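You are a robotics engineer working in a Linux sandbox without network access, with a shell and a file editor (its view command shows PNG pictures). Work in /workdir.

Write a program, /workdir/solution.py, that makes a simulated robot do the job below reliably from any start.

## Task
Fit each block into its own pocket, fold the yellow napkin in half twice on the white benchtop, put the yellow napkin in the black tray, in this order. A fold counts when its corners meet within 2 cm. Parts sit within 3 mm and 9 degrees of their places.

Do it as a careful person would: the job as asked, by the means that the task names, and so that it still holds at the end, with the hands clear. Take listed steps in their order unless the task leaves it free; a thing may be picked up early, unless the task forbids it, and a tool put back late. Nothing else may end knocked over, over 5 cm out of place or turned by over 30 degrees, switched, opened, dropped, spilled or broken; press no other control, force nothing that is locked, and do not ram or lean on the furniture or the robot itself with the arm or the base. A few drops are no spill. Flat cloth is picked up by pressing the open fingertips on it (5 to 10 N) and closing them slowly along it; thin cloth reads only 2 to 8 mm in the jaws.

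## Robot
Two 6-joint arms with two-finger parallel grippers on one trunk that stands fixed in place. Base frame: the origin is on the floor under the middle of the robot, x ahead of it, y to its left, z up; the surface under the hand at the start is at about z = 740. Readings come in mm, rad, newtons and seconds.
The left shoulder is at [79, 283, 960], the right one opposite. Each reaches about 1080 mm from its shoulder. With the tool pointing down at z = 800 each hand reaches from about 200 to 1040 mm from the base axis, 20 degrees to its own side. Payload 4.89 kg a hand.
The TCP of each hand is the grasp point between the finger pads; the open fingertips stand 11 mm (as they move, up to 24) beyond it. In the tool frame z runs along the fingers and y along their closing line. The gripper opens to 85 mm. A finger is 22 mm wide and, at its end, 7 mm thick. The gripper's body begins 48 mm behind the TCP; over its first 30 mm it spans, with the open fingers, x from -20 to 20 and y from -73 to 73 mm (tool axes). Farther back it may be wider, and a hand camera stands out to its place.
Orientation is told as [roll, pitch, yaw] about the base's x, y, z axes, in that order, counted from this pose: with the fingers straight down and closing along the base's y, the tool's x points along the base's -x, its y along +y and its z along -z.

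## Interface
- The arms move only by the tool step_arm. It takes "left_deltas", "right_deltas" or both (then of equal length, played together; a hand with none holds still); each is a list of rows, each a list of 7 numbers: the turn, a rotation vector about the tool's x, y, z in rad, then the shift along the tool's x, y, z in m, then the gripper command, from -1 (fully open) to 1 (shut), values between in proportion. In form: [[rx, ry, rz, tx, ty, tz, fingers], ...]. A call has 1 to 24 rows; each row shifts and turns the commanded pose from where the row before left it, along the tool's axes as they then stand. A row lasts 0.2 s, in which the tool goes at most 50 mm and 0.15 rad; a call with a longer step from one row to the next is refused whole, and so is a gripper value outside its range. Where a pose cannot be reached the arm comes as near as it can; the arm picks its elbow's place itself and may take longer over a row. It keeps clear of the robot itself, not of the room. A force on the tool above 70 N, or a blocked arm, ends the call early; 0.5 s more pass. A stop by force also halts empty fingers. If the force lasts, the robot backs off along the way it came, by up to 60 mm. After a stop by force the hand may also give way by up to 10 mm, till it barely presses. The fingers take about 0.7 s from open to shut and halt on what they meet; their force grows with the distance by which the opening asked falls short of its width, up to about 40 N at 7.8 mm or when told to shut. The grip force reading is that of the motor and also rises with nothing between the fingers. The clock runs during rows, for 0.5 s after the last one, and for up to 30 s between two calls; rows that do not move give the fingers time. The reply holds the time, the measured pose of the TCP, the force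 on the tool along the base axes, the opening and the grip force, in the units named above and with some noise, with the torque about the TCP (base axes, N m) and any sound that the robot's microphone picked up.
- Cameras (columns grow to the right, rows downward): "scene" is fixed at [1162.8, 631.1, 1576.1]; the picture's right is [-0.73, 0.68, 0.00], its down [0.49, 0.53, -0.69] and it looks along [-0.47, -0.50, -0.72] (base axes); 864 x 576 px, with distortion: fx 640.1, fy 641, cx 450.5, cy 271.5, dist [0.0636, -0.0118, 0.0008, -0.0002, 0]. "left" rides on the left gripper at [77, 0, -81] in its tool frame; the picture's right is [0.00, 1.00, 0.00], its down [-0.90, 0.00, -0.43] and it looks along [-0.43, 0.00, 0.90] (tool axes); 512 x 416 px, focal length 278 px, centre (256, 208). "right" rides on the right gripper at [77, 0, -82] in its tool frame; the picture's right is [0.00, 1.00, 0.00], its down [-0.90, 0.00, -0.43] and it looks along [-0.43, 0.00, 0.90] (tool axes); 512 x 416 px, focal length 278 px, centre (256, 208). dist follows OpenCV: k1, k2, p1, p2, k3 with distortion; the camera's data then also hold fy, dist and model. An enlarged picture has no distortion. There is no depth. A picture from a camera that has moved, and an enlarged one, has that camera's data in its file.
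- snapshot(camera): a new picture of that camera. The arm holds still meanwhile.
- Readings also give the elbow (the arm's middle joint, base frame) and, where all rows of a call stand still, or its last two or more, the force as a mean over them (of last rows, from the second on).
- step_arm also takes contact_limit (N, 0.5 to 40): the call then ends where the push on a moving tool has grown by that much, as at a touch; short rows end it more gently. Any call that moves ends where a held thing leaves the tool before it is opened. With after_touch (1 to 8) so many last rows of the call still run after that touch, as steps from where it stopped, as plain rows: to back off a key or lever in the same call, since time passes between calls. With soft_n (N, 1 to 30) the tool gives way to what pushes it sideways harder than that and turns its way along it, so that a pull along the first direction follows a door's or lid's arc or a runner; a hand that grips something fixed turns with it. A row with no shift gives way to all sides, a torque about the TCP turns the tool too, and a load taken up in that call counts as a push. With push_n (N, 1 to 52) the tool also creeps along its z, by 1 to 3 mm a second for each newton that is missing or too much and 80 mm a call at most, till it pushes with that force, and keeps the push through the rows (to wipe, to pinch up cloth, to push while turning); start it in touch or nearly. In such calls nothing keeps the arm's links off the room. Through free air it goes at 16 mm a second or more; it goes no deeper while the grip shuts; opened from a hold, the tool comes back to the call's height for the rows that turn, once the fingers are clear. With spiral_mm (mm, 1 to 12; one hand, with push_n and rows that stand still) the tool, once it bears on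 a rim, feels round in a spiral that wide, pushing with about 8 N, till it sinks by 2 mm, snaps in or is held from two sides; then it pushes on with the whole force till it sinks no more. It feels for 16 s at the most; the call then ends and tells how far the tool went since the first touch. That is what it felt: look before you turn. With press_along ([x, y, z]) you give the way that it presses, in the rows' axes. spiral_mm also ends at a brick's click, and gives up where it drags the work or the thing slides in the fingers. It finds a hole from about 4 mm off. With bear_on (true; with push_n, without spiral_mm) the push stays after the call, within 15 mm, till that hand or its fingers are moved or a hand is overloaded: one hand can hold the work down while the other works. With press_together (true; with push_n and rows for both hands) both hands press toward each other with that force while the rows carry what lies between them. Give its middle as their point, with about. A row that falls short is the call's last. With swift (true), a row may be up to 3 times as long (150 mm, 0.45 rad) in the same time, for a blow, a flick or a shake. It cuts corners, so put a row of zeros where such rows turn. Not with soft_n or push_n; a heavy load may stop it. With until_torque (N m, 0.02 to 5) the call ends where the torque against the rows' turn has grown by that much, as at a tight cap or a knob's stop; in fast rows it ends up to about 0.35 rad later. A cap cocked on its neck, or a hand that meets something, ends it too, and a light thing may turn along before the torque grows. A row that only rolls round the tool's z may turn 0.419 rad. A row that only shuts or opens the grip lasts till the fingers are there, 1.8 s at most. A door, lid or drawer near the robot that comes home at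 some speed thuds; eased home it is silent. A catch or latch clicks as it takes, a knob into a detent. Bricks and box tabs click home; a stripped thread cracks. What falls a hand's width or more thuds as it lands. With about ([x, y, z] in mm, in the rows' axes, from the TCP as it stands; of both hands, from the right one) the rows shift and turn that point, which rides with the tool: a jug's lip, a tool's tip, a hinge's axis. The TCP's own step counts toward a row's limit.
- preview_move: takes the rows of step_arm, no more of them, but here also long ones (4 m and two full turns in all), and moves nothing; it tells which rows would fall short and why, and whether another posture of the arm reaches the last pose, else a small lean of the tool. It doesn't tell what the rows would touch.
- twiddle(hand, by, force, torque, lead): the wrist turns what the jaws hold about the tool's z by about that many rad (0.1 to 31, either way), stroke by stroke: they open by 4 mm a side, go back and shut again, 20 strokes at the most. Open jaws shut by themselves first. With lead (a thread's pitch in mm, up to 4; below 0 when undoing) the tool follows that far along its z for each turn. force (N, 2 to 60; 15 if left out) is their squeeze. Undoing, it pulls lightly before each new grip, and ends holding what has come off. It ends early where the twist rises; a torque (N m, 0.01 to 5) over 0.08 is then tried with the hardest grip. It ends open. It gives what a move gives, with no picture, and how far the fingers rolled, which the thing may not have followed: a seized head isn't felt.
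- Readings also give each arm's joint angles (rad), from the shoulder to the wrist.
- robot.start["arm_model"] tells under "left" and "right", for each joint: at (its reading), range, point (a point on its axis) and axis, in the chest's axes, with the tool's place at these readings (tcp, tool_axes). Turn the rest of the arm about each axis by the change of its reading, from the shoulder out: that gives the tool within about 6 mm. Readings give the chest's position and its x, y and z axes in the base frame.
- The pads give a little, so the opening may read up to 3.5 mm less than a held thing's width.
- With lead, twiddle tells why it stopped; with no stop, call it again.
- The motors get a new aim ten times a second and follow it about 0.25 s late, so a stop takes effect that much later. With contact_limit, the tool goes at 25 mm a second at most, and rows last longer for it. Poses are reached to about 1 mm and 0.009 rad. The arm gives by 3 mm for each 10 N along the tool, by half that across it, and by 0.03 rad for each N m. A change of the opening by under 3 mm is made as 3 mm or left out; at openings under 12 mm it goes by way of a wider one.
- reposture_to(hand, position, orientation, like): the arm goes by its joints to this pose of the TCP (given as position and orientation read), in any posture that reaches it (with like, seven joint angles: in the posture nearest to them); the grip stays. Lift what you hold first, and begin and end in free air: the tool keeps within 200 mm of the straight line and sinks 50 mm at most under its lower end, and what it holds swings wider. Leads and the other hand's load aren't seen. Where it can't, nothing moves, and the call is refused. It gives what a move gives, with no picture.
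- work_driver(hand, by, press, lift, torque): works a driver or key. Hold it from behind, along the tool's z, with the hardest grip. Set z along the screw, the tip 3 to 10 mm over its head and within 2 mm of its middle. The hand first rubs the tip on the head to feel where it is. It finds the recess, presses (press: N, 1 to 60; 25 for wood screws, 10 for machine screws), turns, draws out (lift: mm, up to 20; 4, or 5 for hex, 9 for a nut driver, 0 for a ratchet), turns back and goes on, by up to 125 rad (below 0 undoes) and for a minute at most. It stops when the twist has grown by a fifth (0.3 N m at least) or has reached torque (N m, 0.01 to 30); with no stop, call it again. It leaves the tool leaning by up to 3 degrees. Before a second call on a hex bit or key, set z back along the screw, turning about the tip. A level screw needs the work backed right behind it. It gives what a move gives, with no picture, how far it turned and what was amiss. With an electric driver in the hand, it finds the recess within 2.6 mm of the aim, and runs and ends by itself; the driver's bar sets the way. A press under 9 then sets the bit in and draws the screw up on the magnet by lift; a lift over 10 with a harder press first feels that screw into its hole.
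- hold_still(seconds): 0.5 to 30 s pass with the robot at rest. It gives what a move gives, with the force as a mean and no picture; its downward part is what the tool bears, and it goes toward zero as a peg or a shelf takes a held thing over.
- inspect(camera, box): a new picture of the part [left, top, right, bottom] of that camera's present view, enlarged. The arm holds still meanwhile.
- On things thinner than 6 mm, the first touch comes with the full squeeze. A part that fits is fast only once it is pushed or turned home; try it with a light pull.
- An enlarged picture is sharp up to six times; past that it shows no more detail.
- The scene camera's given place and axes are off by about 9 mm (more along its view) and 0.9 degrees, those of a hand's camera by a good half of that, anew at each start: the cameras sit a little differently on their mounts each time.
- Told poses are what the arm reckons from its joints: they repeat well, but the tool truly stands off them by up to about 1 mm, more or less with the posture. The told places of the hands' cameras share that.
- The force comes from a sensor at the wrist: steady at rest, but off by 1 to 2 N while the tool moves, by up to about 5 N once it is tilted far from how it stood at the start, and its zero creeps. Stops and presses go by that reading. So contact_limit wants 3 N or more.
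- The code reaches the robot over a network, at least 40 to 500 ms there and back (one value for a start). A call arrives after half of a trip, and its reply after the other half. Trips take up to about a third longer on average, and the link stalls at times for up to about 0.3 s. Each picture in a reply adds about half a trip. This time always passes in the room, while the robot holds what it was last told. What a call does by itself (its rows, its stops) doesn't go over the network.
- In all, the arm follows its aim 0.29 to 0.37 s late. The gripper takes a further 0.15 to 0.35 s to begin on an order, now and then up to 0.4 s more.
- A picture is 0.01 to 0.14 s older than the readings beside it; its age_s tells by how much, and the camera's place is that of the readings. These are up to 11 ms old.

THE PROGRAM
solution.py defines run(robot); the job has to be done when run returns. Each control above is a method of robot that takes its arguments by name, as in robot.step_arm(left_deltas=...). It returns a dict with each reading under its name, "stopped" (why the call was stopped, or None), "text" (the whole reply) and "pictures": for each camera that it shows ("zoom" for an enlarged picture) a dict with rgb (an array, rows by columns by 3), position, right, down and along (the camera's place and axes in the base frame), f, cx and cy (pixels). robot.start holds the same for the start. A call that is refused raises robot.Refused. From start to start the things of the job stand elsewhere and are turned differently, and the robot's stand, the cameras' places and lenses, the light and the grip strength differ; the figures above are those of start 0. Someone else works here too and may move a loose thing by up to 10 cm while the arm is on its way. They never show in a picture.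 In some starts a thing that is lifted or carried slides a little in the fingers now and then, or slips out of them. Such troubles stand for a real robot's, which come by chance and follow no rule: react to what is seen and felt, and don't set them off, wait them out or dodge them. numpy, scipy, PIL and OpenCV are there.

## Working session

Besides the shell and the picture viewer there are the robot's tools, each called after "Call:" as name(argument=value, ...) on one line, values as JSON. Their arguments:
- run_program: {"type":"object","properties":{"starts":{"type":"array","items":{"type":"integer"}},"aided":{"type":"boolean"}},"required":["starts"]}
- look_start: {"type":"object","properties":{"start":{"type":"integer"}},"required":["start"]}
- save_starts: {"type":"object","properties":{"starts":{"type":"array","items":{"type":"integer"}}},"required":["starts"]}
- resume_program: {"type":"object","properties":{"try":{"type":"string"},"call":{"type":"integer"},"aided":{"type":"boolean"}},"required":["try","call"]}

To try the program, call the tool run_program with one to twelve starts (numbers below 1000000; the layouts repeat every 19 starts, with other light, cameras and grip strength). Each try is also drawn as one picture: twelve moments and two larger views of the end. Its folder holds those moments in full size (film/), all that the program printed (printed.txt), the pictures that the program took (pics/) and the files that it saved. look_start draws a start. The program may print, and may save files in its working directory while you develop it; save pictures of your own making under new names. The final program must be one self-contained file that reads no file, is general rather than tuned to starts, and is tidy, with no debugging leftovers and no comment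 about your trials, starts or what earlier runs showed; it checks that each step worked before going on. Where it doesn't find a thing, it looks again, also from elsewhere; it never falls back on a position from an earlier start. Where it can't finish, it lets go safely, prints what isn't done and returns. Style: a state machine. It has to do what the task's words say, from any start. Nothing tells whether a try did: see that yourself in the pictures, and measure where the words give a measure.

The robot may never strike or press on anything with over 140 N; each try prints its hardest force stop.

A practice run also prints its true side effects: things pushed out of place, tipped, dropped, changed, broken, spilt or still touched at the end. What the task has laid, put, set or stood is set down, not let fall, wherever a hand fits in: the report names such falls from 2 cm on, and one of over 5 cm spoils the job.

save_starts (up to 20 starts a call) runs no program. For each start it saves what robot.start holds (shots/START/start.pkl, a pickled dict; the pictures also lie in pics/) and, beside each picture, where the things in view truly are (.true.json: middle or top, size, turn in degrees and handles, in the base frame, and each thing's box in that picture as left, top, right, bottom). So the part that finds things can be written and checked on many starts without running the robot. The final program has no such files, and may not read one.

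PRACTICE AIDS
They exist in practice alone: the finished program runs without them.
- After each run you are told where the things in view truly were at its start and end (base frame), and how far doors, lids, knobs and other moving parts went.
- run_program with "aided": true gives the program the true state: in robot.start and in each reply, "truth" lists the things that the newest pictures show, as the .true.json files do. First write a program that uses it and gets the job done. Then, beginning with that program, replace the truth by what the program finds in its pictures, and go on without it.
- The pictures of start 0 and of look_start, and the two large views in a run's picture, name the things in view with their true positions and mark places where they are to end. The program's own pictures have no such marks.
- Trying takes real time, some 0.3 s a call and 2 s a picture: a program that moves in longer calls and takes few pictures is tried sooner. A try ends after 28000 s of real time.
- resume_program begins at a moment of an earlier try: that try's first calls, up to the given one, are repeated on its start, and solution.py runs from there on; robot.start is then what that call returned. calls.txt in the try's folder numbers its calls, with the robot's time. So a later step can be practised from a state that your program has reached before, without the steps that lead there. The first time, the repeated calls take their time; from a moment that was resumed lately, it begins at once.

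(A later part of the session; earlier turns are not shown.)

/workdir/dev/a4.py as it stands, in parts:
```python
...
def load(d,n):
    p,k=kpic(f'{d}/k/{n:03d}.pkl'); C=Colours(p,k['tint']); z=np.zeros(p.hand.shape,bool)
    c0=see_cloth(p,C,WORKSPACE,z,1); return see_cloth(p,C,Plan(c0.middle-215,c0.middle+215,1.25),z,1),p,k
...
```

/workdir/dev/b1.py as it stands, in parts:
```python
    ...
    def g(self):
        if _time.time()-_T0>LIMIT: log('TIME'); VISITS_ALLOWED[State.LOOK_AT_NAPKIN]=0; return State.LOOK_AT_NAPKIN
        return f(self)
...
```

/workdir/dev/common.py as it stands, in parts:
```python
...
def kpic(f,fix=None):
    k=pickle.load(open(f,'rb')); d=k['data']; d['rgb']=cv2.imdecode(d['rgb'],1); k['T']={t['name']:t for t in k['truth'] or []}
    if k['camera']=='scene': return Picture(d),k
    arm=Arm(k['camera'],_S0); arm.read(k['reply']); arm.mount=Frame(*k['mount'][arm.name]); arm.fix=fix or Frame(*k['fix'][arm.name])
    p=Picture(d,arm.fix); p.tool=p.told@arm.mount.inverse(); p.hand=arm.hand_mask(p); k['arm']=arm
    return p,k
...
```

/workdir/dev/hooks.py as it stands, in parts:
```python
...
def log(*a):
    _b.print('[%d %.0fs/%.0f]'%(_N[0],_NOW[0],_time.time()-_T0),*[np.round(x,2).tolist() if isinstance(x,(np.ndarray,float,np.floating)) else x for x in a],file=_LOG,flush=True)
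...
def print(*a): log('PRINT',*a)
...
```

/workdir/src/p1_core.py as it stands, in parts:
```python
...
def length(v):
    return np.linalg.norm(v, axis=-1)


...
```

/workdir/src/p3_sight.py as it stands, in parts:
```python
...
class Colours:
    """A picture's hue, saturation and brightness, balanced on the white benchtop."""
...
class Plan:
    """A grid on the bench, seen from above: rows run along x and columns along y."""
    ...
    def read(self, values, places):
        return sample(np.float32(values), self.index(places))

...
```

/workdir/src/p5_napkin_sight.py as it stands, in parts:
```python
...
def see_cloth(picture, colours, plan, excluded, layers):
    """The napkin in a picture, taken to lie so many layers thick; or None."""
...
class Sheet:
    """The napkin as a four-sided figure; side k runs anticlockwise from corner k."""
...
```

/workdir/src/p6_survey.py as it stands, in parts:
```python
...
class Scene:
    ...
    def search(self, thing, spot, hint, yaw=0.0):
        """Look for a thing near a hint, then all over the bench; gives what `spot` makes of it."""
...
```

View /workdir/v/a.png

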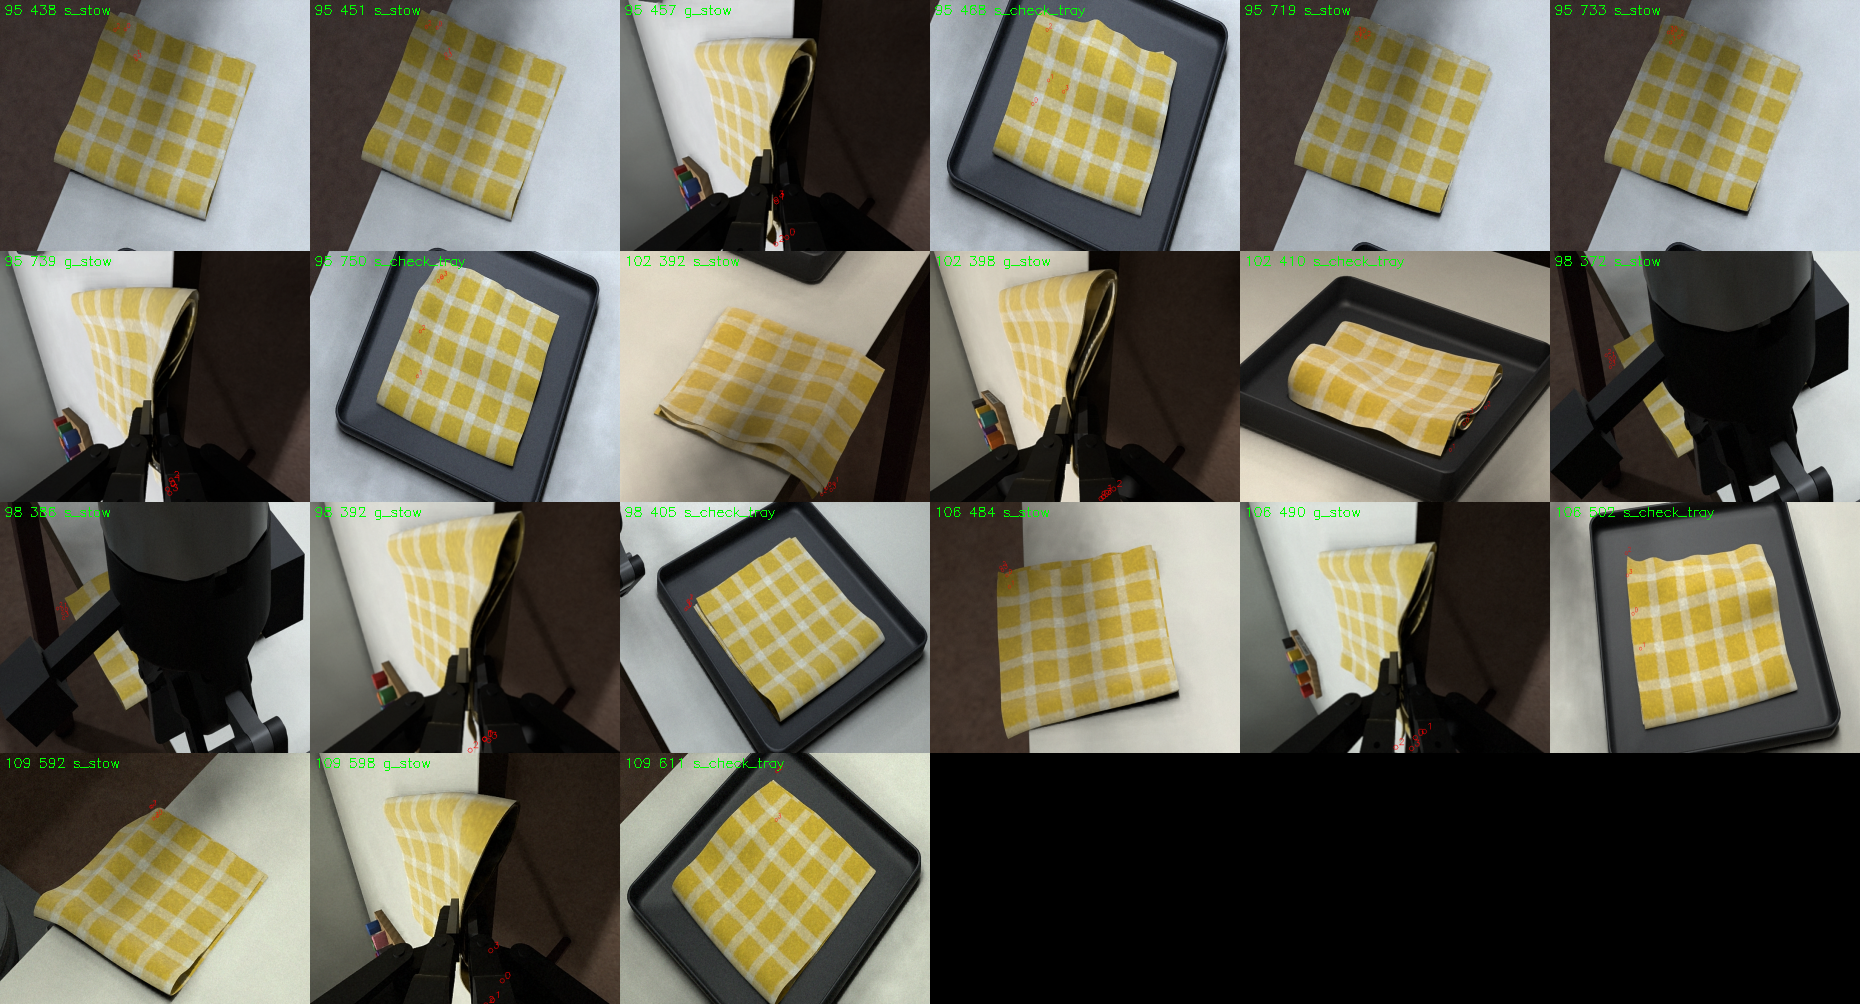

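```bash
cd /workdir && for s in 77 86 94; do grep -E "NAP stow|FACES" runs/081_start$s/log.txt | tail -2 | cut -c1-140; grep -A8 "NAP stow" runs/081_start$s/log.txt | tail -1 | cut -c1-120;  done; grep -n "def end" -A12 /tmp/src_ctx11/p5_napkin_sight.py; for s in 95 102 98 106 109 108 111 119 113; do echo $s; grep -E "NAP (stow|check_t)|FACES" runs/086_start$s/log.txt | grep -B2 "NAP check_t" | grep -v '^--'| cut -d']' -f2- | cut -c1-110; done
```

```text
[355 685s/1252] NAP stow [[401, 148, 731], [399, 148, 735], [397, 153, 735], [392, 144, 738]] open 0.27 top 759.0
[360 701s/1276] FACES right 3.1 pitch 0.86
[360 701s/1276] FACES right 3.1 pitch 0.86
[584 1308s/2521] NAP stow [[400, 171, 741], [392, 162, 737], [400, 164, 735], [398, 162, 739]] open 0.25 top 773.0
[589 1326s/2541] FACES right 3.1 pitch 0.85
[589 1326s/2541] FACES right 3.1 pitch 0.85
[496 1058s/1923] NAP stow [[446, 52, 733], [440, 49, 732], [449, 57, 724], [449, 56, 730]] open 0.26 top 757.0
[501 1075s/1945] FACES right 2.7 pitch 0.85
[501 1075s/1945] FACES right 2.7 pitch 0.85
195:    def end(self, point, way):
196-        """The middle of the edge at which a folded napkin ends along a way from a point, and that edge's outward normal."""
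197-        for _ in range(2):
198-            across, inside = left_of(way), self.rim(point, way) - 30 * way
199-            point = (self.rim(inside, across) + self.rim(inside, -across)) / 2
200-            rims = np.array([self.rim(point + offset * across, way) for offset in (-64, -48, -32, 32, 48, 64)])
201-            way = left_of(unit(rims[:3].mean(0) - rims[3:].mean(0)))
202-        return rims.mean(0), way
203-
204-    def plaid_drift(self, places, way):
205-        """How far along a way the stripes that cross it drift from the first of some places to the last."""
206-        run = np.linspace(-1.5, 1.5, 41) * PLAID_PITCH
207-        band = np.linspace(-0.5, 0.5, 12, endpoint=False)[:, None] * PLAID_PITCH * left_of(way)
--
265:    def end(self, direction):
266-        """The middle and the outward normal of the edge that faces most nearly in a direction."""
267-        return self.cloth.end(self.middle, self.outward(self.side_facing(direction)))
268-
269-    def mismatch(self, hems):
270-        """By how much the corners of a halved napkin miss each other. The hidden half mirrors the one on top,
271-        so that is twice as much as the plaid slants against the crease; `hems` is the side opposite to it."""
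272-        along = -unit(self.sides[(hems + 2) % 4])
273-        across = left_of(along)
274-        slid = np.mean([self.cloth.plaid_drift(self.middle + run * along + np.linspace(62, -62, 4)[:, None] * across, along)
275-                        for run in (-112, 112)])
276-        turned = self.cloth.plaid_drift(self.middle + 25 * across + np.linspace(-145, 145, 6)[:, None] * along, across)
277-        return 2 * np.hypot(slid * NAPKIN_SIDE / 2 / 124, turned * NAPKIN_SIDE / 290)
95
 NAP stow [[557, 12, 750], [577, -10, 749], [550, 0, 764], [579, -12, 746]] open 0.26 top 768.0
 FACES right 3.3 pitch 0.85 [572.0, -70.0]
 NAP check_tray [[703, -338, 745], [710, -311, 744], [689, -267, 746], [730, -315, 746]] open 0.23 top 773.0
 NAP stow [[553, 11, 744], [553, 5, 736], [560, 13, 739], [548, 11, 742]] open 0.26 top 753.0
 FACES right 3.3 pitch 0.85 [572.0, -68.0]
 NAP check_tray [[699, -256, 745], [715, -354, 744], [700, -312, 744], [702, -251, 746]] open 0.24 top 765.0
102
 NAP stow [[445, -22, 732], [443, -35, 728], [449, -25, 722], [442, -27, 728]] open 0.26 top 752.0
 FACES right 2.8 pitch 0.85 [468.0, -103.0]
 NAP check_tray [[589, -364, 745], [583, -318, 747], [582, -398, 745], [592, -381, 744]] open 0.23 top 773.0
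98
 NAP stow [[450, -53, 732], [451, -49, 734], [445, -52, 740], [450, -52, 725]] open 0.27 top 755.0
 FACES right 3.2 pitch 0.85 [472.0, -126.0]
 NAP check_tray [[583, -414, 746], [589, -408, 746], [586, -411, 753], [581, -414, 745]] open 0.27 top 761.0
106
 NAP stow [[549, 71, 737], [550, 67, 727], [545, 67, 752], [545, 75, 740]] open 0.27 top 755.0
 FACES right 3.2 pitch 0.85 [568.0, -9.0]
 NAP check_tray [[693, -319, 745], [697, -354, 745], [692, -258, 751], [691, -279, 745]] open 0.24 top 776.0
109
 NAP stow [[553, -45, 715], [545, -44, 721], [545, -46, 722], [557, -55, 722]] open 0.25 top 756.0
 FACES right 3.3 pitch 0.85 [568.0, -126.0]
 NAP check_tray [[680, -410, 745], [682, -407, 747], [682, -410, 748], [719, -449, 744]] open 0.24 top 768.0
108
 NAP stow [[352, 21, 730], [359, 18, 743], [347, 19, 731], [348, 20, 730]] open 0.26 top 766.0
 FACES right 2.8 pitch 0.76 [368.0, -60.0]
 NAP check_tray [[492, -343, 745], [510, -260, 745], [495, -291, 745], [523, -320, 745]] open 0.24 top 775.0
111
 NAP stow [[553, 10, 723], [550, 15, 733], [544, 16, 728], [542, -4, 743]] open 0.26 top 755.0
 FACES right 3.2 pitch 0.85 [568.0, -67.0]
 NAP check_tray [[695, -401, 745], [720, -361, 744], [684, -308, 745], [691, -319, 761]] open 0.24 top 777.0
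 NAP stow [[549, 4, 740], [557, 0, 720], [551, 10, 730], [551, 4, 730]] open 0.25 top 755.0
 FACES right 3.2 pitch 0.85 [568.0, -72.0]
 NAP check_tray [[692, -309, 758], [700, -323, 744], [689, -305, 745], [692, -309, 746]] open 0.27 top 767.0
119
 NAP stow [[590, -752, 708], [596, -771, 717], [585, -769, 722], [593, -770, 712]] open 0.25 top 753.0
 FACES right 3.6 pitch 0.86 [666.0, -750.0]
 NAP check_tray [[338, -490, 745], [362, -528, 746], [357, -528, 745], [364, -527, 745]] open 0.24 top 772.0
113
 NAP stow [[494, 40, 743], [450, 37, 747], [453, 41, 728], [455, 30, 744]] open 0.25 top 765.0
 FACES right 3.5 pitch 0.85 [472.0, -35.0]
 NAP check_tray [[613, -360, 745], [589, -366, 749], [598, -431, 745], [590, -357, 756]] open 0.25 top 768.0
```

```bash
cd /workdir && python3 - <<'E'
import re,glob,numpy as np,json
for d in sorted(glob.glob('runs/086_start*')):
    L=open(d+'/log.txt').read().split('\n'); 
    for i,l in enumerate(L):
        m=re.search(r'^\[(\d+).*NAP (check_half|fold_twice|check_quarter) (\[\[.*\]\])',l)
        if m:
            O=np.array(json.loads(m[3])); D=np.linalg.norm(O[:,None]-O,axis=-1)
            pairs=[(0,1),(2,3)] if D[0,1]+D[2,3]<D[0,3]+D[1,2] else [(0,3),(1,2)]
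            c=L[i+1]; s=re.search(r'sides (\[.*?\]) misfit (\d+)',c); mm=re.search(r'MISMATCH (\S+)',L[i+2])
            if m[2]=='check_quarter': txt=str((O-O.mean(0).round().astype(int)*[1,1,0]-[0,0,740]).tolist())
            else: txt=' '.join('%s z%d/%d'%((O[b]-O[a])[:2].tolist(),O[a][2]-740,O[b][2]-740) for a,b in sorted(pairs,key=lambda p:O[p[0]][1 if m[2]=='check_half' else 0]))
            print(d[14:],m[1],m[2][:7],txt.replace(' ','').replace('z',' z').replace('[',' [').strip(),s[1].replace(' ',''),s[2],mm[1] if mm else '')
E
```

```text
100 374 check_h [3,-7] z4/3 [-16,-4] z2/1 [336,169,331,156] 7 48.3
100 482 check_h [2,-4] z4/4 [-4,-3] z1/1 [332,166,335,165] 2 6.2
100 541 fold_tw [2,-3] z-3/-5 [-4,-3] z1/1 [324,166,311,162] 5 
100 559 check_q [ [-5,-1,1], [16,2,5], [-4,2,1], [-9,-4,1]] [168,163,178,162] 8 
100 701 check_h [3,2] z1/14 [5,1] z1/6 [333,164,333,164] 4 2.4
100 720 fold_tw [5,-10] z-16/5 [4,2] z1/8 [310,162,314,163] 21 
100 738 check_q [ [-4,-2,17], [-1,-2,1], [5,0,2], [-1,5,1]] [173,163,175,161] 8 
102 329 check_h [-3,4] z1/1 [2,-6] z1/17 [333,164,335,165] 5 3.8
102 344 fold_tw [2,3] z-7/-6 [-7,-2] z1/17 [326,164,325,165] 5 
102 359 fold_tw [1,3] z-15/-13 [-8,-1] z1/16 [320,165,318,163] 6 
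102 374 check_q [ [5,-2,11], [-8,1,6], [2,0,1], [-1,2,8]] [164,163,169,163] 7 
106 439 check_h [1,3] z1/4 [-3,-1] z6/1 [331,167,335,163] 4 4.4
106 454 fold_tw [-2,0] z-18/-14 [-2,3] z6/1 [166,316,161,321] 6 
106 469 check_q [ [1,-2,3], [-2,3,1], [-4,-1,19], [4,1,9]] [162,163,168,165] 4 
106 644 check_h [-6,7] z1/9 [7,-20] z8/7 [340,163,330,165] 7 7.2
106 659 fold_tw [2,9] z-9/-1 [-19,-8] z6/6 [168,288,164,344] 26 
108 406 check_h [1,-1] z2/1 [-5,1] z2/1 [165,334,163,334] 3 3.2
108 432 fold_tw [-1,-4] z-1/-2 [1,6] z2/1 [163,295,164,336] 27 
108 558 check_h [-14,2] z1/1 [-3,-1] z1/2 [334,160,329,160] 10 7.6
108 583 fold_tw [3,15] z-6/-3 [-1,4] z1/2 [327,162,325,167] 8 
108 600 check_q [ [1,0,1], [-2,-11,5], [0,5,2], [0,5,1]] [162,161,164,169] 3 
109 267 check_h [3,-2] z1/1 [12,-16] z1/2 [166,334,164,330] 5 7.5
109 282 fold_tw [-2,-3] z-1/-2 [-16,-11] z1/2 [168,306,162,333] 14 
109 547 check_h [0,0] z2/1 [9,-10] z15/6 [165,335,165,332] 4 5.3
109 562 fold_tw [-1,-1] z-6/-7 [-10,-7] z16/6 [163,319,165,333] 13 
109 577 check_q [ [2,4,5], [5,3,8], [3,3,9], [-11,-9,2]] [165,162,163,165] 5 
111 282 check_h [-3,5] z18/1 [6,-4] z1/12 [165,332,164,336] 5 6.6
111 297 fold_tw [16,-3] z14/-13 [-3,-8] z1/13 [166,324,160,330] 5 
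111 312 check_q [ [1,1,1], [6,-3,2], [6,5,2], [-13,-2,18]] [165,162,164,167] 4 
111 512 check_h [-3,6] z1/11 [7,5] z1/14 [332,163,332,164] 6 9.2
111 527 fold_tw [-2,3] z-13/4 [5,-8] z1/15 [323,160,326,165] 5 
111 542 check_q [ [-2,-1,20], [-1,7,1], [6,2,5], [-3,-8,4]] [164,164,162,161] 4 
113 426 check_h [2,-3] z1/1 [-2,-2] z5/4 [164,333,163,332] 3 2.6
113 441 fold_tw [-2,-3] z-6/-7 [-2,2] z5/3 [138,287,173,340] 37 
113 610 check_h [-10,-5] z9/1 [-5,4] z10/1 [166,335,165,330] 2 4.8
113 625 fold_tw [1,8] z-1/-13 [6,5] z10/1 [329,164,326,165] 6 
113 640 check_q [ [1,-36,5], [0,12,9], [6,16,1], [-7,9,6]] [168,162,159,164] 5 
119 405 check_h [3,3] z4/5 [-1,-2] z1/3 [333,164,334,165] 4 2.5
119 464 fold_tw [-1,-2] z1/3 [3,2] z-9/-7 [313,158,305,158] 5 
119 482 check_q [ [-3,-1,1], [0,-4,3], [8,6,2], [-4,-2,1]] [171,165,170,159] 4 
95 390 check_h [0,-8] z2/1 [21,-22] z11/8 [333,165,333,163] 6 7.1
95 405 fold_tw [-7,0] z1/-2 [-24,-20] z6/9 [326,160,330,167] 8 
95 420 check_q [ [14,9,10], [-8,-11,9], [4,14,26], [-10,-11,6]] [162,160,163,164] 7 
95 671 check_h [-5,6] z1/1 [1,8] z12/11 [333,163,333,164] 5 1.5
95 686 fold_tw [5,5] z-7/-2 [7,-1] z12/9 [331,160,329,165] 5 
95 701 check_q [ [1,-2,11], [-3,2,8], [2,-5,6], [0,3,12]] [164,165,160,165] 5 
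98 327 check_h [-1,-2] z7/1 [-5,0] z2/1 [163,333,166,333] 3 5.1
98 342 fold_tw [1,1] z0/-9 [1,4] z2/1 [326,164,329,166] 7 
98 357 check_q [ [-2,-1,2], [3,-2,2], [1,1,9], [-1,3,1]] [164,162,165,164] 4 
```

```bash
cd /workdir && grep -B9 -m1 "PRINT FOLD_ONCE" runs/086_start103/log.txt | cut -c1-420; grep -m1 -A22 "STATE fold_once" runs/081_start84/log.txt | tail -9 | cut -c1-260; grep -n "def trail" -A8 /tmp/src_ctx11/p8_napkin.py | tail -3
```

```text
[443 908s/1501] PINCHED [5.0, 2.2]
[444 911s/1510]   step_arm 12  l p[491.8, -17.4, 954.0] a[-1.593, 0.007, -0.009] f[0.1, 0.4, -0.7] t0.01 w2.2 r p[485.2, -315.0, 954.7] a[1.553, -0.0, 0.002] f[-0.2, 0.0, -0.8] t0.04 w2.2
[445 914s/1518]   step_arm 12  l p[228.2, -5.7, 958.9] a[-1.572, -0.005, 0.002] f[0.5, -0.3, -0.5] t0.10 w2.2 r p[227.1, -303.7, 958.2] a[1.571, 0.003, -0.003] f[0.2, -0.3, -0.6] t-0.02 w2.2
[446 914s/1520]   pic scene h_fold_once
[446 914s/1520] NAP h_fold_once [[241, 16, 786], [233, 15, 791], [227, -319, 785], [232, -316, 783]] open 0.1 top 951.0
[447 916s/1523]   step_arm 3 {'contact_limit': 3.5} l p[227.0, 0.3, 958.8] a[-1.567, -0.009, -0.002] f[0.2, -2.5, 0.0] t0.05 w2.2 r p[226.5, -307.2, 958.3] a[1.571, -0.005, 0.002] f[0.2, 2.7, 0.0] t-0.02 w2.2 stopped in row 3 (right hand): the force on the tool changed by as much as was asked; the commanded pose now lies on the row's line, as far along as the tool got
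[447 916s/1523] TAUT 307.16
[448 918s/1528]   step_arm 24  l p[227.3, -2.4, 899.1] a[-1.576, 0.004, -0.002] f[0.0, -0.1, 0.0] t0.01 w2.2 r p[227.6, -306.1, 908.9] a[1.571, -0.0, -0.005] f[-0.1, 0.3, 0.2] t0.03 w2.2 right hand out of reach, approached as far as the arm can: row 5 (row 5: the arm would meet the robot's body; short by 9.0 mm and 0.0 rad)
[449 919s/1532]   step_arm 3  l p[254.7, -1.9, 894.5] a[-1.576, 0.009, 0.002] f[-0.5, -0.9, 0.6] t-0.06 w2.2 r p[255.0, -306.2, 904.1] a[1.571, -0.0, -0.005] f[-0.6, 0.4, -0.4] t0.08 w2.2
[449 919s/1532] PRINT FOLD_ONCE: the left hand ended 244 mm short (out of reach)
[378 705s/1529]   step_arm 3 {'contact_limit': 3.5} l p[227.4, 0.9, 959.0] a[-1.571, -0.007, 0.002] f[0.8, -1.5, 0.2] t0.13 w2.0 r p[227.3, -304.3, 958.8] a[1.571, -0.002, -0.003] f[-0.7, 2.1, 0.6] t0.09 w2.0 stopped in row 3 (right hand): the force on the too
[378 705s/1529] TAUT 304.98
[379 710s/1549]   step_arm 24  l p[443.1, 0.5, 788.7] a[-1.571, 0.007, -0.449] f[1.3, -1.4, 1.3] t0.06 w2.0 r p[443.4, -303.7, 789.0] a[1.571, -0.001, 0.45] f[-0.1, -0.1, 1.1] t0.11 w2.0
[380 712s/1553]   step_arm 3  l p[466.2, 0.1, 773.0] a[-1.571, 0.007, -0.449] f[0.7, -1.5, 1.6] t0.01 w2.0 r p[466.0, -303.5, 773.5] a[1.571, -0.001, 0.45] f[-0.4, -0.1, 1.1] t0.14 w2.0
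[381 713s/1558]   step_arm 2  l p[466.1, 0.1, 772.9] a[-1.571, 0.007, -0.449] f[0.7, -0.4, 1.6] t-0.01 w22.0 r p[466.0, -303.5, 772.9] a[1.571, -0.001, 0.45] f[0.0, -1.4, 1.1] t0.05 w22.0
[382 715s/1562]   step_arm 6  l p[491.0, 0.6, 872.9] a[-1.571, 0.007, -0.447] f[0.7, -0.8, 0.2] t0.10 w22.0 r p[490.7, -303.6, 873.3] a[1.571, -0.002, 0.449] f[-0.1, -1.9, 1.1] t0.09 w22.0
[382 715s/1562] STATE check_half 
[383 715s/1562]   preview_move 9  r p[490.7, -303.6, 873.3] a[1.571, -0.002, 0.449] f[-0.1, -1.9, 1.1] t0.09 w22.0 every row is in reach
[384 719s/1565]   step_arm 15  r p[379.8, -539.5, 1050.2] a[-0.002, -0.0, -0.003] f[-1.0, -0.3, 0.6] t0.02 w22.0
183-            path = [(front - 45, drop + 45, 0), (front - 45, drop - 45, 0),
184-                    (front + 0.2 * drop, 0.85 * (drop - 45), 0.3), (front + 0.6 * drop, 0.4 * drop, 0.7)]
185-        else:
```

```bash
cd /workdir && cat dev/pv.py | head -30; cat > dev/pc.py <<'E'
# python3 dev/pc.py cols w run start:call ...   (raw pictures, no marks)
import sys,pickle,cv2,numpy as np
cols,w,run=int(sys.argv[1]),int(sys.argv[2]),sys.argv[3]; h=int(w*0.72); T=[]
for a in sys.argv[4:]:
    s,c=a.split(':'); r=run
    if '_' in s: r,s=s.split('_')
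    for c in c.split(','):
        k=pickle.load(open('runs/%03d_start%s/k/%03d.pkl'%(int(r),s,int(c)),'rb')); im=cv2.imdecode(k['data']['rgb'],1)[...,::-1]
        f=min(w/im.shape[1],h/im.shape[0]); im=cv2.resize(im,None,fx=f,fy=f,interpolation=cv2.INTER_AREA); t=np.zeros((h,w,3),np.uint8); t[:im.shape[0],:im.shape[1]]=im[:h,:w]
        cv2.putText(t,f'{s}:{c}',(2,14),0,0.5,(0,255,0),1); T.append(t)
T+=[T[0]*0]*(-len(T)%cols); cv2.imwrite('v/a.png',np.vstack([np.hstack(T[i:i+cols]) for i in range(0,len(T),cols)]))
E
python3 dev/pc.py 4 470 86 111:282,283,512,513 102:329,330 109:547,548,267,268 95:390,391 106:644,645 113:640,641
```

```text
# pv.py cols w run_start[,..] [tags]: plan views of the napkin with hems, true corners and the pinch places chosen next
exec(open('dev/common.py').read())
import re,ast
cols,w=int(sys.argv[1]),int(sys.argv[2]); ims=[]
for r in sys.argv[3].split(','):
    a,b=r.split('_'); d=f'runs/{int(a):03d}_start{b}'; L=open(d+'/log.txt').read().split('\n')
    nums=[int(l[1:].split()[0]) for l in L if ' CLOTH ' in l]
    for n in nums:
        if len(sys.argv)>4 and str(n) not in sys.argv[4].split(','): continue
        p,k=kpic(f'{d}/k/{n:03d}.pkl'); C=Colours(p,k['tint'])
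        c0=see_cloth(p,C,WORKSPACE,np.zeros(p.hand.shape,bool),1)
        if c0 is None: continue
        plan=Plan(c0.middle-215,c0.middle+215,1.25); c=see_cloth(p,C,plan,np.zeros(p.hand.shape,bool),1)
        im=np.ascontiguousarray(np.dstack([plan.draw(p,np.float32(p.rgb[...,i]),742) for i in range(3)])); im=np.uint8(np.clip(im*230/max(40,np.percentile(im,99)),0,255))
        px=lambda q: tuple(int(v) for v in (np.array(q[:2])-plan.low)[::-1]/plan.cell)
        for h in c.hems: cv2.polylines(im,[np.int32([px(q) for q in h.points])],False,(0,160,255),2)
        for q in k['T'].get('yellow napkin',{}).get('own_corners',[]): cv2.circle(im,px(q),3,(255,0,0),-1)
        for l in L:
            if l.startswith(f'[{n} ') and 'PINCH line' in l:
                for m in re.finditer(r"\('([lr])', (\[[^\]]*\])",l): cv2.circle(im,px(ast.literal_eval(m[2])),9,(0,0,255) if m[1]=='l' else (255,0,255),2)
        im=np.ascontiguousarray(im[::-1,::-1]); st=[l.split()[3] for l in L if l.startswith(f'[{n} ') and 'STATE' in l]
        text(im,f'{b} {n} {" ".join(st)}'); ims.append(im)
sheet(ims,cols,w=w)
```

View /workdir/v/a.png

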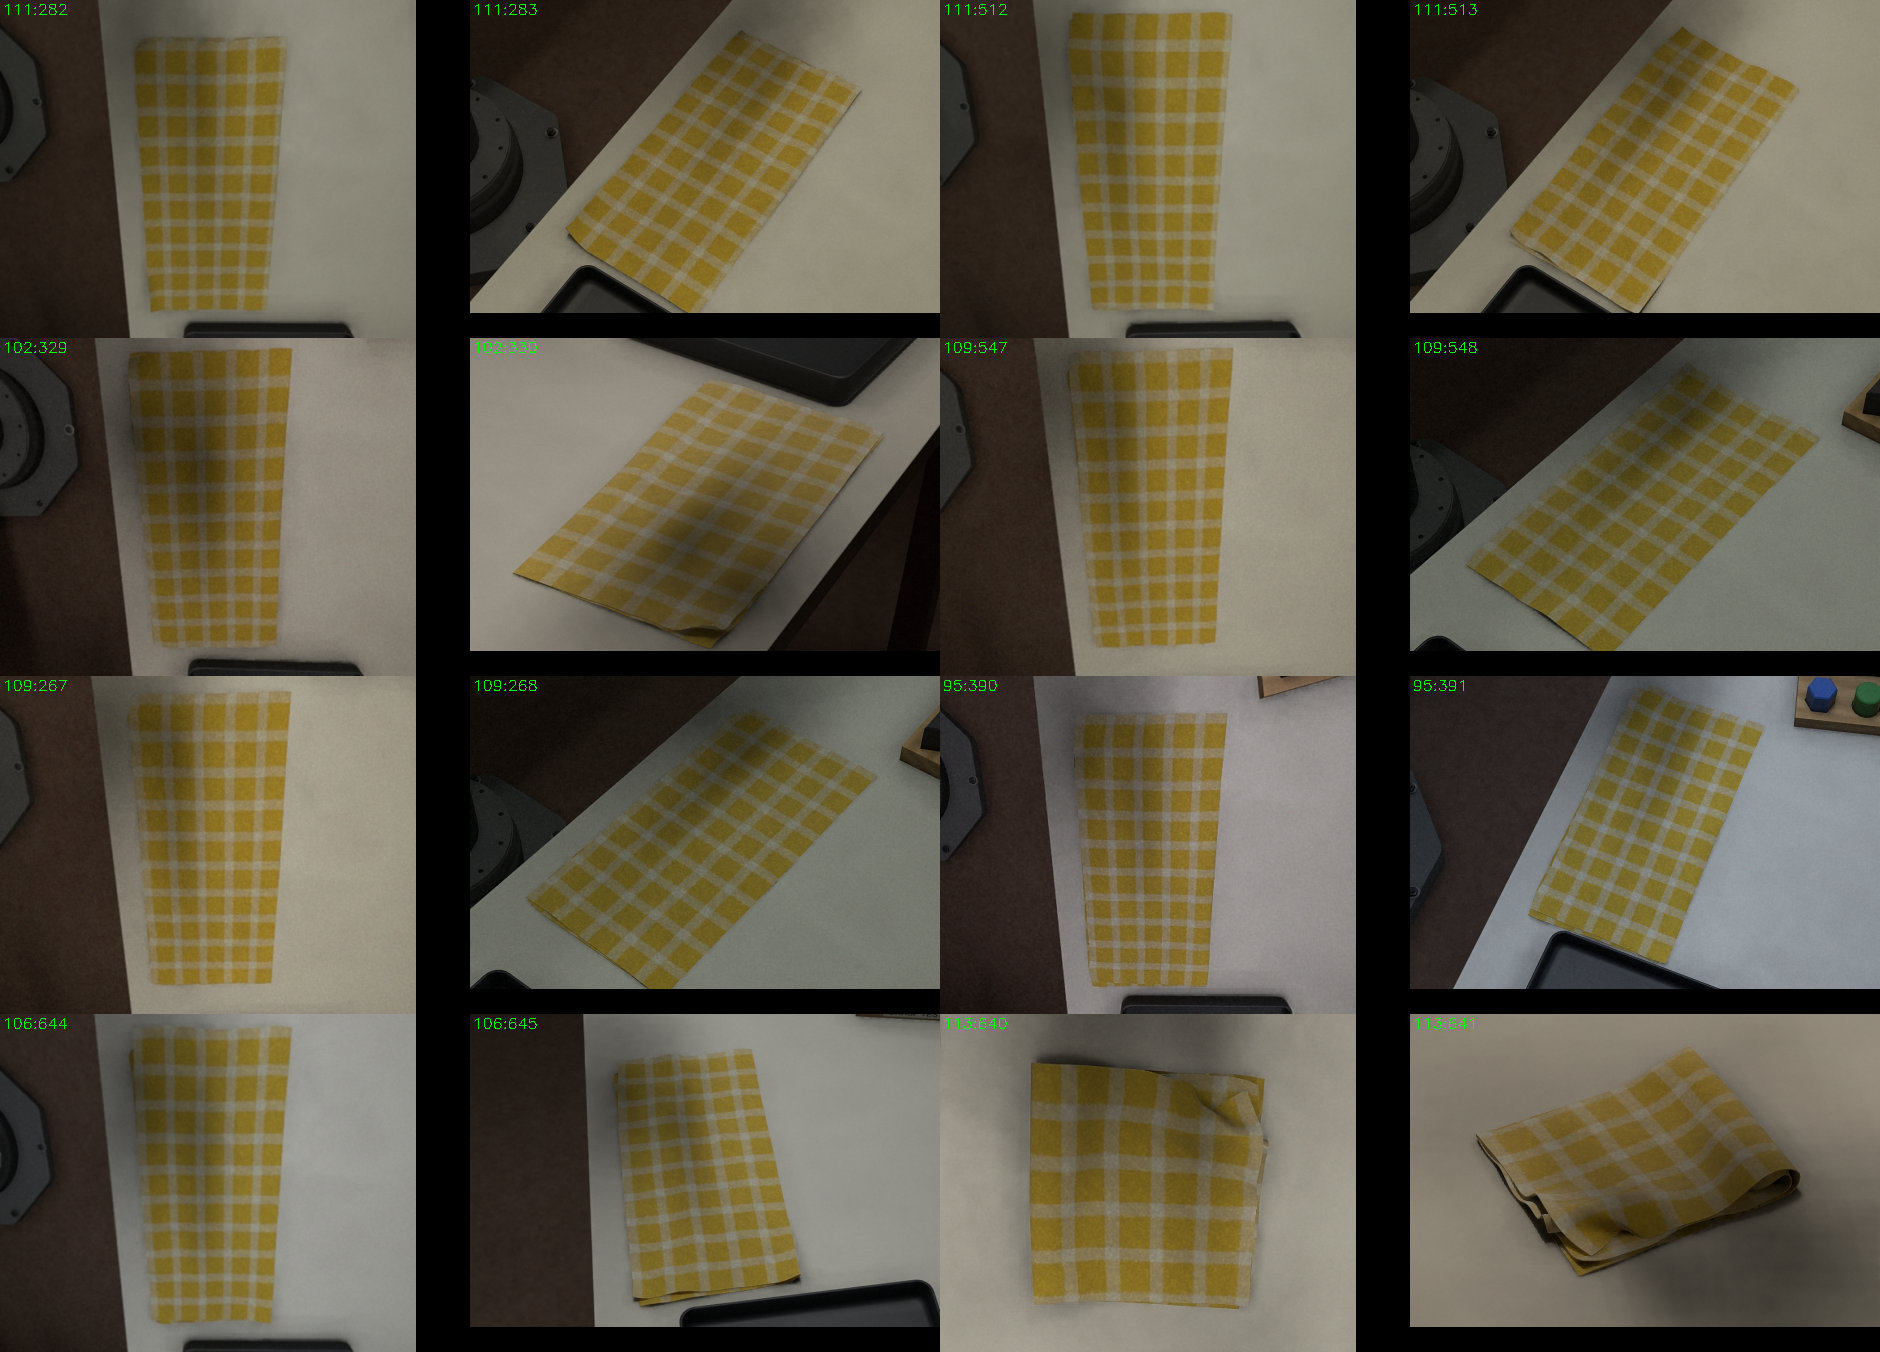

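```bash
cd /workdir && cat dev/common.py | head -30; cat > dev/q3.py <<'E'
exec(open('dev/common.py').read())
import re,json
def naps(L,tag): return [(int(m[1]),i,np.array(json.loads(m[2]))) for i,l in enumerate(L) for m in [re.search(r'^\[(\d+).*NAP '+tag+r' (\[\[.*\]\])',l)] if m]
ims=[]
for d in sorted(glob.glob('runs/08[16]_start*')):
    L=open(d+'/log.txt').read().split('\n'); F=naps(L,'look_at_napkin'); H=naps(L,'check_half'); seen=set()
    for n,i,O in H:
        m,j,P=[f for f in F if f[1]<i][-1]
        if m in seen: continue
        seen.add(m)
        p,k=kpic(f'{d}/k/{m:03d}.pkl'); C=Colours(p,k['tint']); mid=P[:,:2].mean(0); plan=Plan(mid-230,mid+230,1.25)
        c=see_cloth(p,C,plan,np.zeros(p.hand.shape,bool),1); s=Sheet(c)
        idx=length(P[:,None,:2]-s.corners).argmin(1); miss=length(c.outline[:,None]-s.corners).min(0)[idx]
        D=length(O[:,None]-O)+np.eye(4)*999; g=D.min(1)
        print(d[5:8],d[14:],m,' '.join('[z%2d off%2d see%2d>z%2d g%2d]'%(P[q,2]-740,length(P[q,:2]-s.corners[idx[q]]),miss[q],O[q,2]-740,g[q]) for q in range(4)))
E
python3 dev/q3.py
```

```text
import json,pickle,glob,sys,os,time
for _f in sorted(glob.glob('/workdir/src/p*.py')): exec(compile(open(_f).read(),_f,'exec'))
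def start(i):
    T={}
    for c in ['left','right','scene']:
        for t in json.load(open(f'/workdir/shots/{i}/pics/000_{c}.true.json'))['things']: T[t['name']]=t
    return pickle.load(open(f'/workdir/shots/{i}/start.pkl','rb')),T
def tblock(sh,t):
    R=turn(np.radians(t['yaw'])); c=(sh.section.max(0)+sh.section.min(0))/2
    return Frame(np.array(t['centre'])-R@at_height(c,0),R)
def tboard(t): return Frame(at_height(t['centre'],760),turn(np.radians(t['yaw'])))
_S0=start(0)[0]
def kpic(f,fix=None):
    k=pickle.load(open(f,'rb')); d=k['data']; d['rgb']=cv2.imdecode(d['rgb'],1); k['T']={t['name']:t for t in k['truth'] or []}
    if k['camera']=='scene': return Picture(d),k
    arm=Arm(k['camera'],_S0); arm.read(k['reply']); arm.mount=Frame(*k['mount'][arm.name]); arm.fix=fix or Frame(*k['fix'][arm.name])
    p=Picture(d,arm.fix); p.tool=p.told@arm.mount.inverse(); p.hand=arm.hand_mask(p); k['arm']=arm
    return p,k
def sheet(ims,cols,out='/workdir/v/a.png',w=512):
    h=int(w*ims[0].shape[0]/ims[0].shape[1])
    ims=[cv2.resize(np.ascontiguousarray(i[...,::-1]),(w,h),interpolation=cv2.INTER_AREA) for i in ims]
    while len(ims)%cols: ims.append(ims[0]*0)
    cv2.imwrite(out,np.vstack([np.hstack(ims[i:i+cols]) for i in range(0,len(ims),cols)]))
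def text(im,s,y=16): cv2.putText(im,s,(4,y),0,.5,(0,255,0),1); return im
081 76 731 [z 1 off 2 see 9>z 1 g 1] [z 1 off 3 see 1>z 2 g 1] [z 1 off 2 see 2>z 2 g 1] [z 5 off 5 see 2>z 1 g 1]
081 77 279 [z 1 off 4 see 9>z 1 g 3] [z 1 off 3 see 2>z 4 g 3] [z 3 off 3 see 0>z 4 g 5] [z 1 off 3 see 0>z 1 g 5]
081 78 373 [z 4 off 4 see 8>z 1 g 9] [z 1 off21 see13>z 1 g 9] [z 5 off 4 see 3>z 6 g10] [z15 off16 see 9>z 1 g10]
081 78 575 [z 1 off21 see25>z13 g14] [z17 off22 see11>z16 g16] [z 1 off48 see49>z 4 g16] [z 1 off67 see 1>z 9 g14]
081 78 716 [z 1 off 9 see 6>z 7 g31] [z15 off 5 see 3>z 1 g12] [z 1 off 6 see 5>z 1 g12] [z 1 off22 see13>z 2 g31]
081 81 563 [z 1 off 3 see 9>z 1 g 9] [z11 off17 see 9>z 1 g10] [z 1 off 4 see 3>z 2 g10] [z 3 off 4 see 1>z 3 g 9]
081 81 656 [z 1 off 2 see 8>z 1 g 6] [z16 off27 see17>z 1 g 4] [z 1 off 2 see 4>z 1 g 4] [z 4 off 4 see 0>z 6 g 6]
081 82 455 [z34 off21 see 1>z 1 g13] [z 5 off 3 see 3>z 8 g11] [z 1 off 0 see 3>z 6 g11] [z 3 off 1 see 0>z 5 g13]
081 82 651 [z 1 off 1 see 5>z 3 g 9] [z 1 off17 see19>z 1 g 6] [z 1 off 2 see 5>z 6 g 6] [z 5 off 2 see 2>z 9 g 9]
081 82 815 [z 1 off21 see 0>z 3 g14] [z 6 off24 see 0>z 1 g 9] [z 1 off 3 see 5>z 2 g 9] [z 1 off 1 see 3>z 1 g14]
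081 83 308 [z 1 off46 see47>z 1 g 9] [z 1 off 7 see 8>z 3 g 8] [z 1 off25 see26>z 3 g 8] [z 4 off53 see 0>z 1 g 9]
081 83 597 [z 9 off 5 see 6>z 1 g 3] [z 1 off 2 see 1>z 2 g 3] [z 7 off20 see21>z 7 g 9] [z 1 off47 see 1>z 6 g 9]
081 83 801 [z 6 off338 see 6>z 1 g 6] [z 3 off 6 see 6>z 3 g 6] [z 4 off 7 see 8>z 6 g 8] [z 1 off152 see89>z 7 g 8]
081 84 367 [z 1 off 1 see 6>z 1 g 5] [z 1 off 6 see 3>z 1 g 5] [z 4 off 3 see 1>z 1 g 7] [z 5 off 1 see 1>z 5 g 7]
081 84 696 [z 1 off 9 see 8>z 1 g 7] [z11 off 2 see 1>z 1 g 7] [z 1 off 1 see 4>z 4 g 9] [z 2 off 6 see 5>z 3 g 9]
081 86 494 [z 1 off 4 see12>z 1 g 3] [z 9 off35 see34>z10 g 9] [z 1 off54 see 1>z 4 g 9] [z 1 off36 see37>z 1 g 3]
081 87 409 [z 1 off 4 see 6>z 1 g 3] [z 3 off 7 see 2>z 1 g 9] [z 1 off 6 see 6>z 2 g 9] [z 1 off 1 see 1>z 2 g 3]
081 87 654 [z 1 off 4 see 1>z 2 g 3] [z 5 off 1 see 2>z 1 g 3] [z 1 off 3 see 2>z 1 g 6] [z 5 off 4 see 2>z 5 g 6]
081 89 701 [z 1 off 1 see 7>z 4 g 4] [z 4 off 3 see 0>z 1 g 9] [z 9 off 1 see 1>z10 g 9] [z 1 off 2 see 2>z 4 g 4]
081 94 426 [z 1 off 4 see 9>z 2 g 7] [z 1 off 4 see 2>z 1 g 7] [z 2 off 2 see 1>z 1 g 5] [z 1 off11 see 9>z 2 g 5]
086 100 351 [z 1 off57 see 0>z 2 g16] [z 1 off 2 see 1>z 4 g 7] [z 1 off35 see35>z 3 g 7] [z 7 off71 see 8>z 1 g16]
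086 100 459 [z 1 off 3 see 6>z 1 g 5] [z 1 off 3 see 1>z 4 g 4] [z 1 off 6 see 4>z 4 g 4] [z 7 off 4 see 1>z 1 g 5]
086 100 677 [z 5 off 3 see 5>z 1 g13] [z 9 off14 see10>z 1 g 7] [z 2 off 3 see 3>z 6 g 7] [z14 off 3 see 0>z14 g13]
086 102 307 [z 1 off 2 see 8>z 1 g 5] [z 1 off333 see 8>z 1 g 5] [z 4 off190 see131>z 1 g17] [z13 off 3 see 6>z17 g17]
086 106 414 [z 2 off 6 see 7>z 6 g 5] [z 1 off17 see11>z 1 g 5] [z11 off 3 see 1>z 1 g 4] [z 1 off 5 see 2>z 4 g 4]
086 106 623 [z 1 off 4 see 9>z 8 g21] [z 1 off21 see13>z 7 g21] [z 6 off 4 see 0>z 1 g12] [z 6 off 1 see 1>z 9 g12]
086 108 386 [z 1 off 4 see11>z 2 g 5] [z 1 off 3 see 1>z 2 g 1] [z 4 off 7 see 0>z 1 g 1] [z 7 off 2 see 2>z 1 g 5]
086 108 537 [z 1 off14 see 4>z 1 g 3] [z 1 off 1 see 2>z 1 g14] [z 1 off 3 see 6>z 1 g14] [z 1 off 3 see 3>z 2 g 3]
086 109 247 [z 1 off 3 see 7>z 1 g20] [z 1 off 4 see 1>z 1 g 3] [z 1 off 9 see 6>z 1 g 3] [z 1 off18 see11>z 2 g20]
086 109 526 [z 1 off13 see 2>z15 g16] [z 1 off 6 see 2>z 2 g 1] [z 3 off 2 see 2>z 1 g 1] [z 1 off14 see11>z 6 g16]
086 111 258 [z13 off 8 see 8>z 1 g13] [z11 off 6 see 3>z12 g13] [z17 off 4 see 1>z18 g17] [z10 off 9 see 6>z 1 g17]
086 111 491 [z 2 off 6 see 7>z 1 g12] [z12 off14 see 9>z 1 g15] [z 3 off 5 see 4>z14 g15] [z10 off 2 see 0>z11 g12]
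086 113 400 [z 1 off 5 see 7>z 5 g 3] [z 1 off 3 see 1>z 1 g 3] [z 4 off 2 see 3>z 1 g 3] [z 1 off 4 see 0>z 4 g 3]
086 113 589 [z 4 off 8 see11>z 9 g13] [z 9 off 5 see 5>z10 g11] [z 1 off 3 see 2>z 1 g11] [z 8 off 2 see 2>z 1 g13]
086 119 382 [z 8 off 0 see 7>z 1 g 3] [z 1 off 1 see 2>z 4 g 4] [z 1 off 2 see 6>z 5 g 4] [z 2 off 0 see 2>z 3 g 3]
086 95 369 [z 1 off21 see25>z11 g30] [z 1 off 2 see 0>z 2 g 8] [z 1 off 3 see 5>z 1 g 8] [z 1 off102 see28>z 8 g30]
086 95 649 [z 1 off 9 see 5>z 1 g 7] [z14 off61 see53>z12 g 8] [z 1 off12 see13>z11 g 8] [z 1 off 2 see 2>z 1 g 7]
086 98 307 [z 1 off 3 see 7>z 2 g 5] [z 5 off 2 see 1>z 7 g 6] [z 6 off 0 see 0>z 1 g 6] [z 1 off 2 see 1>z 1 g 5]
```

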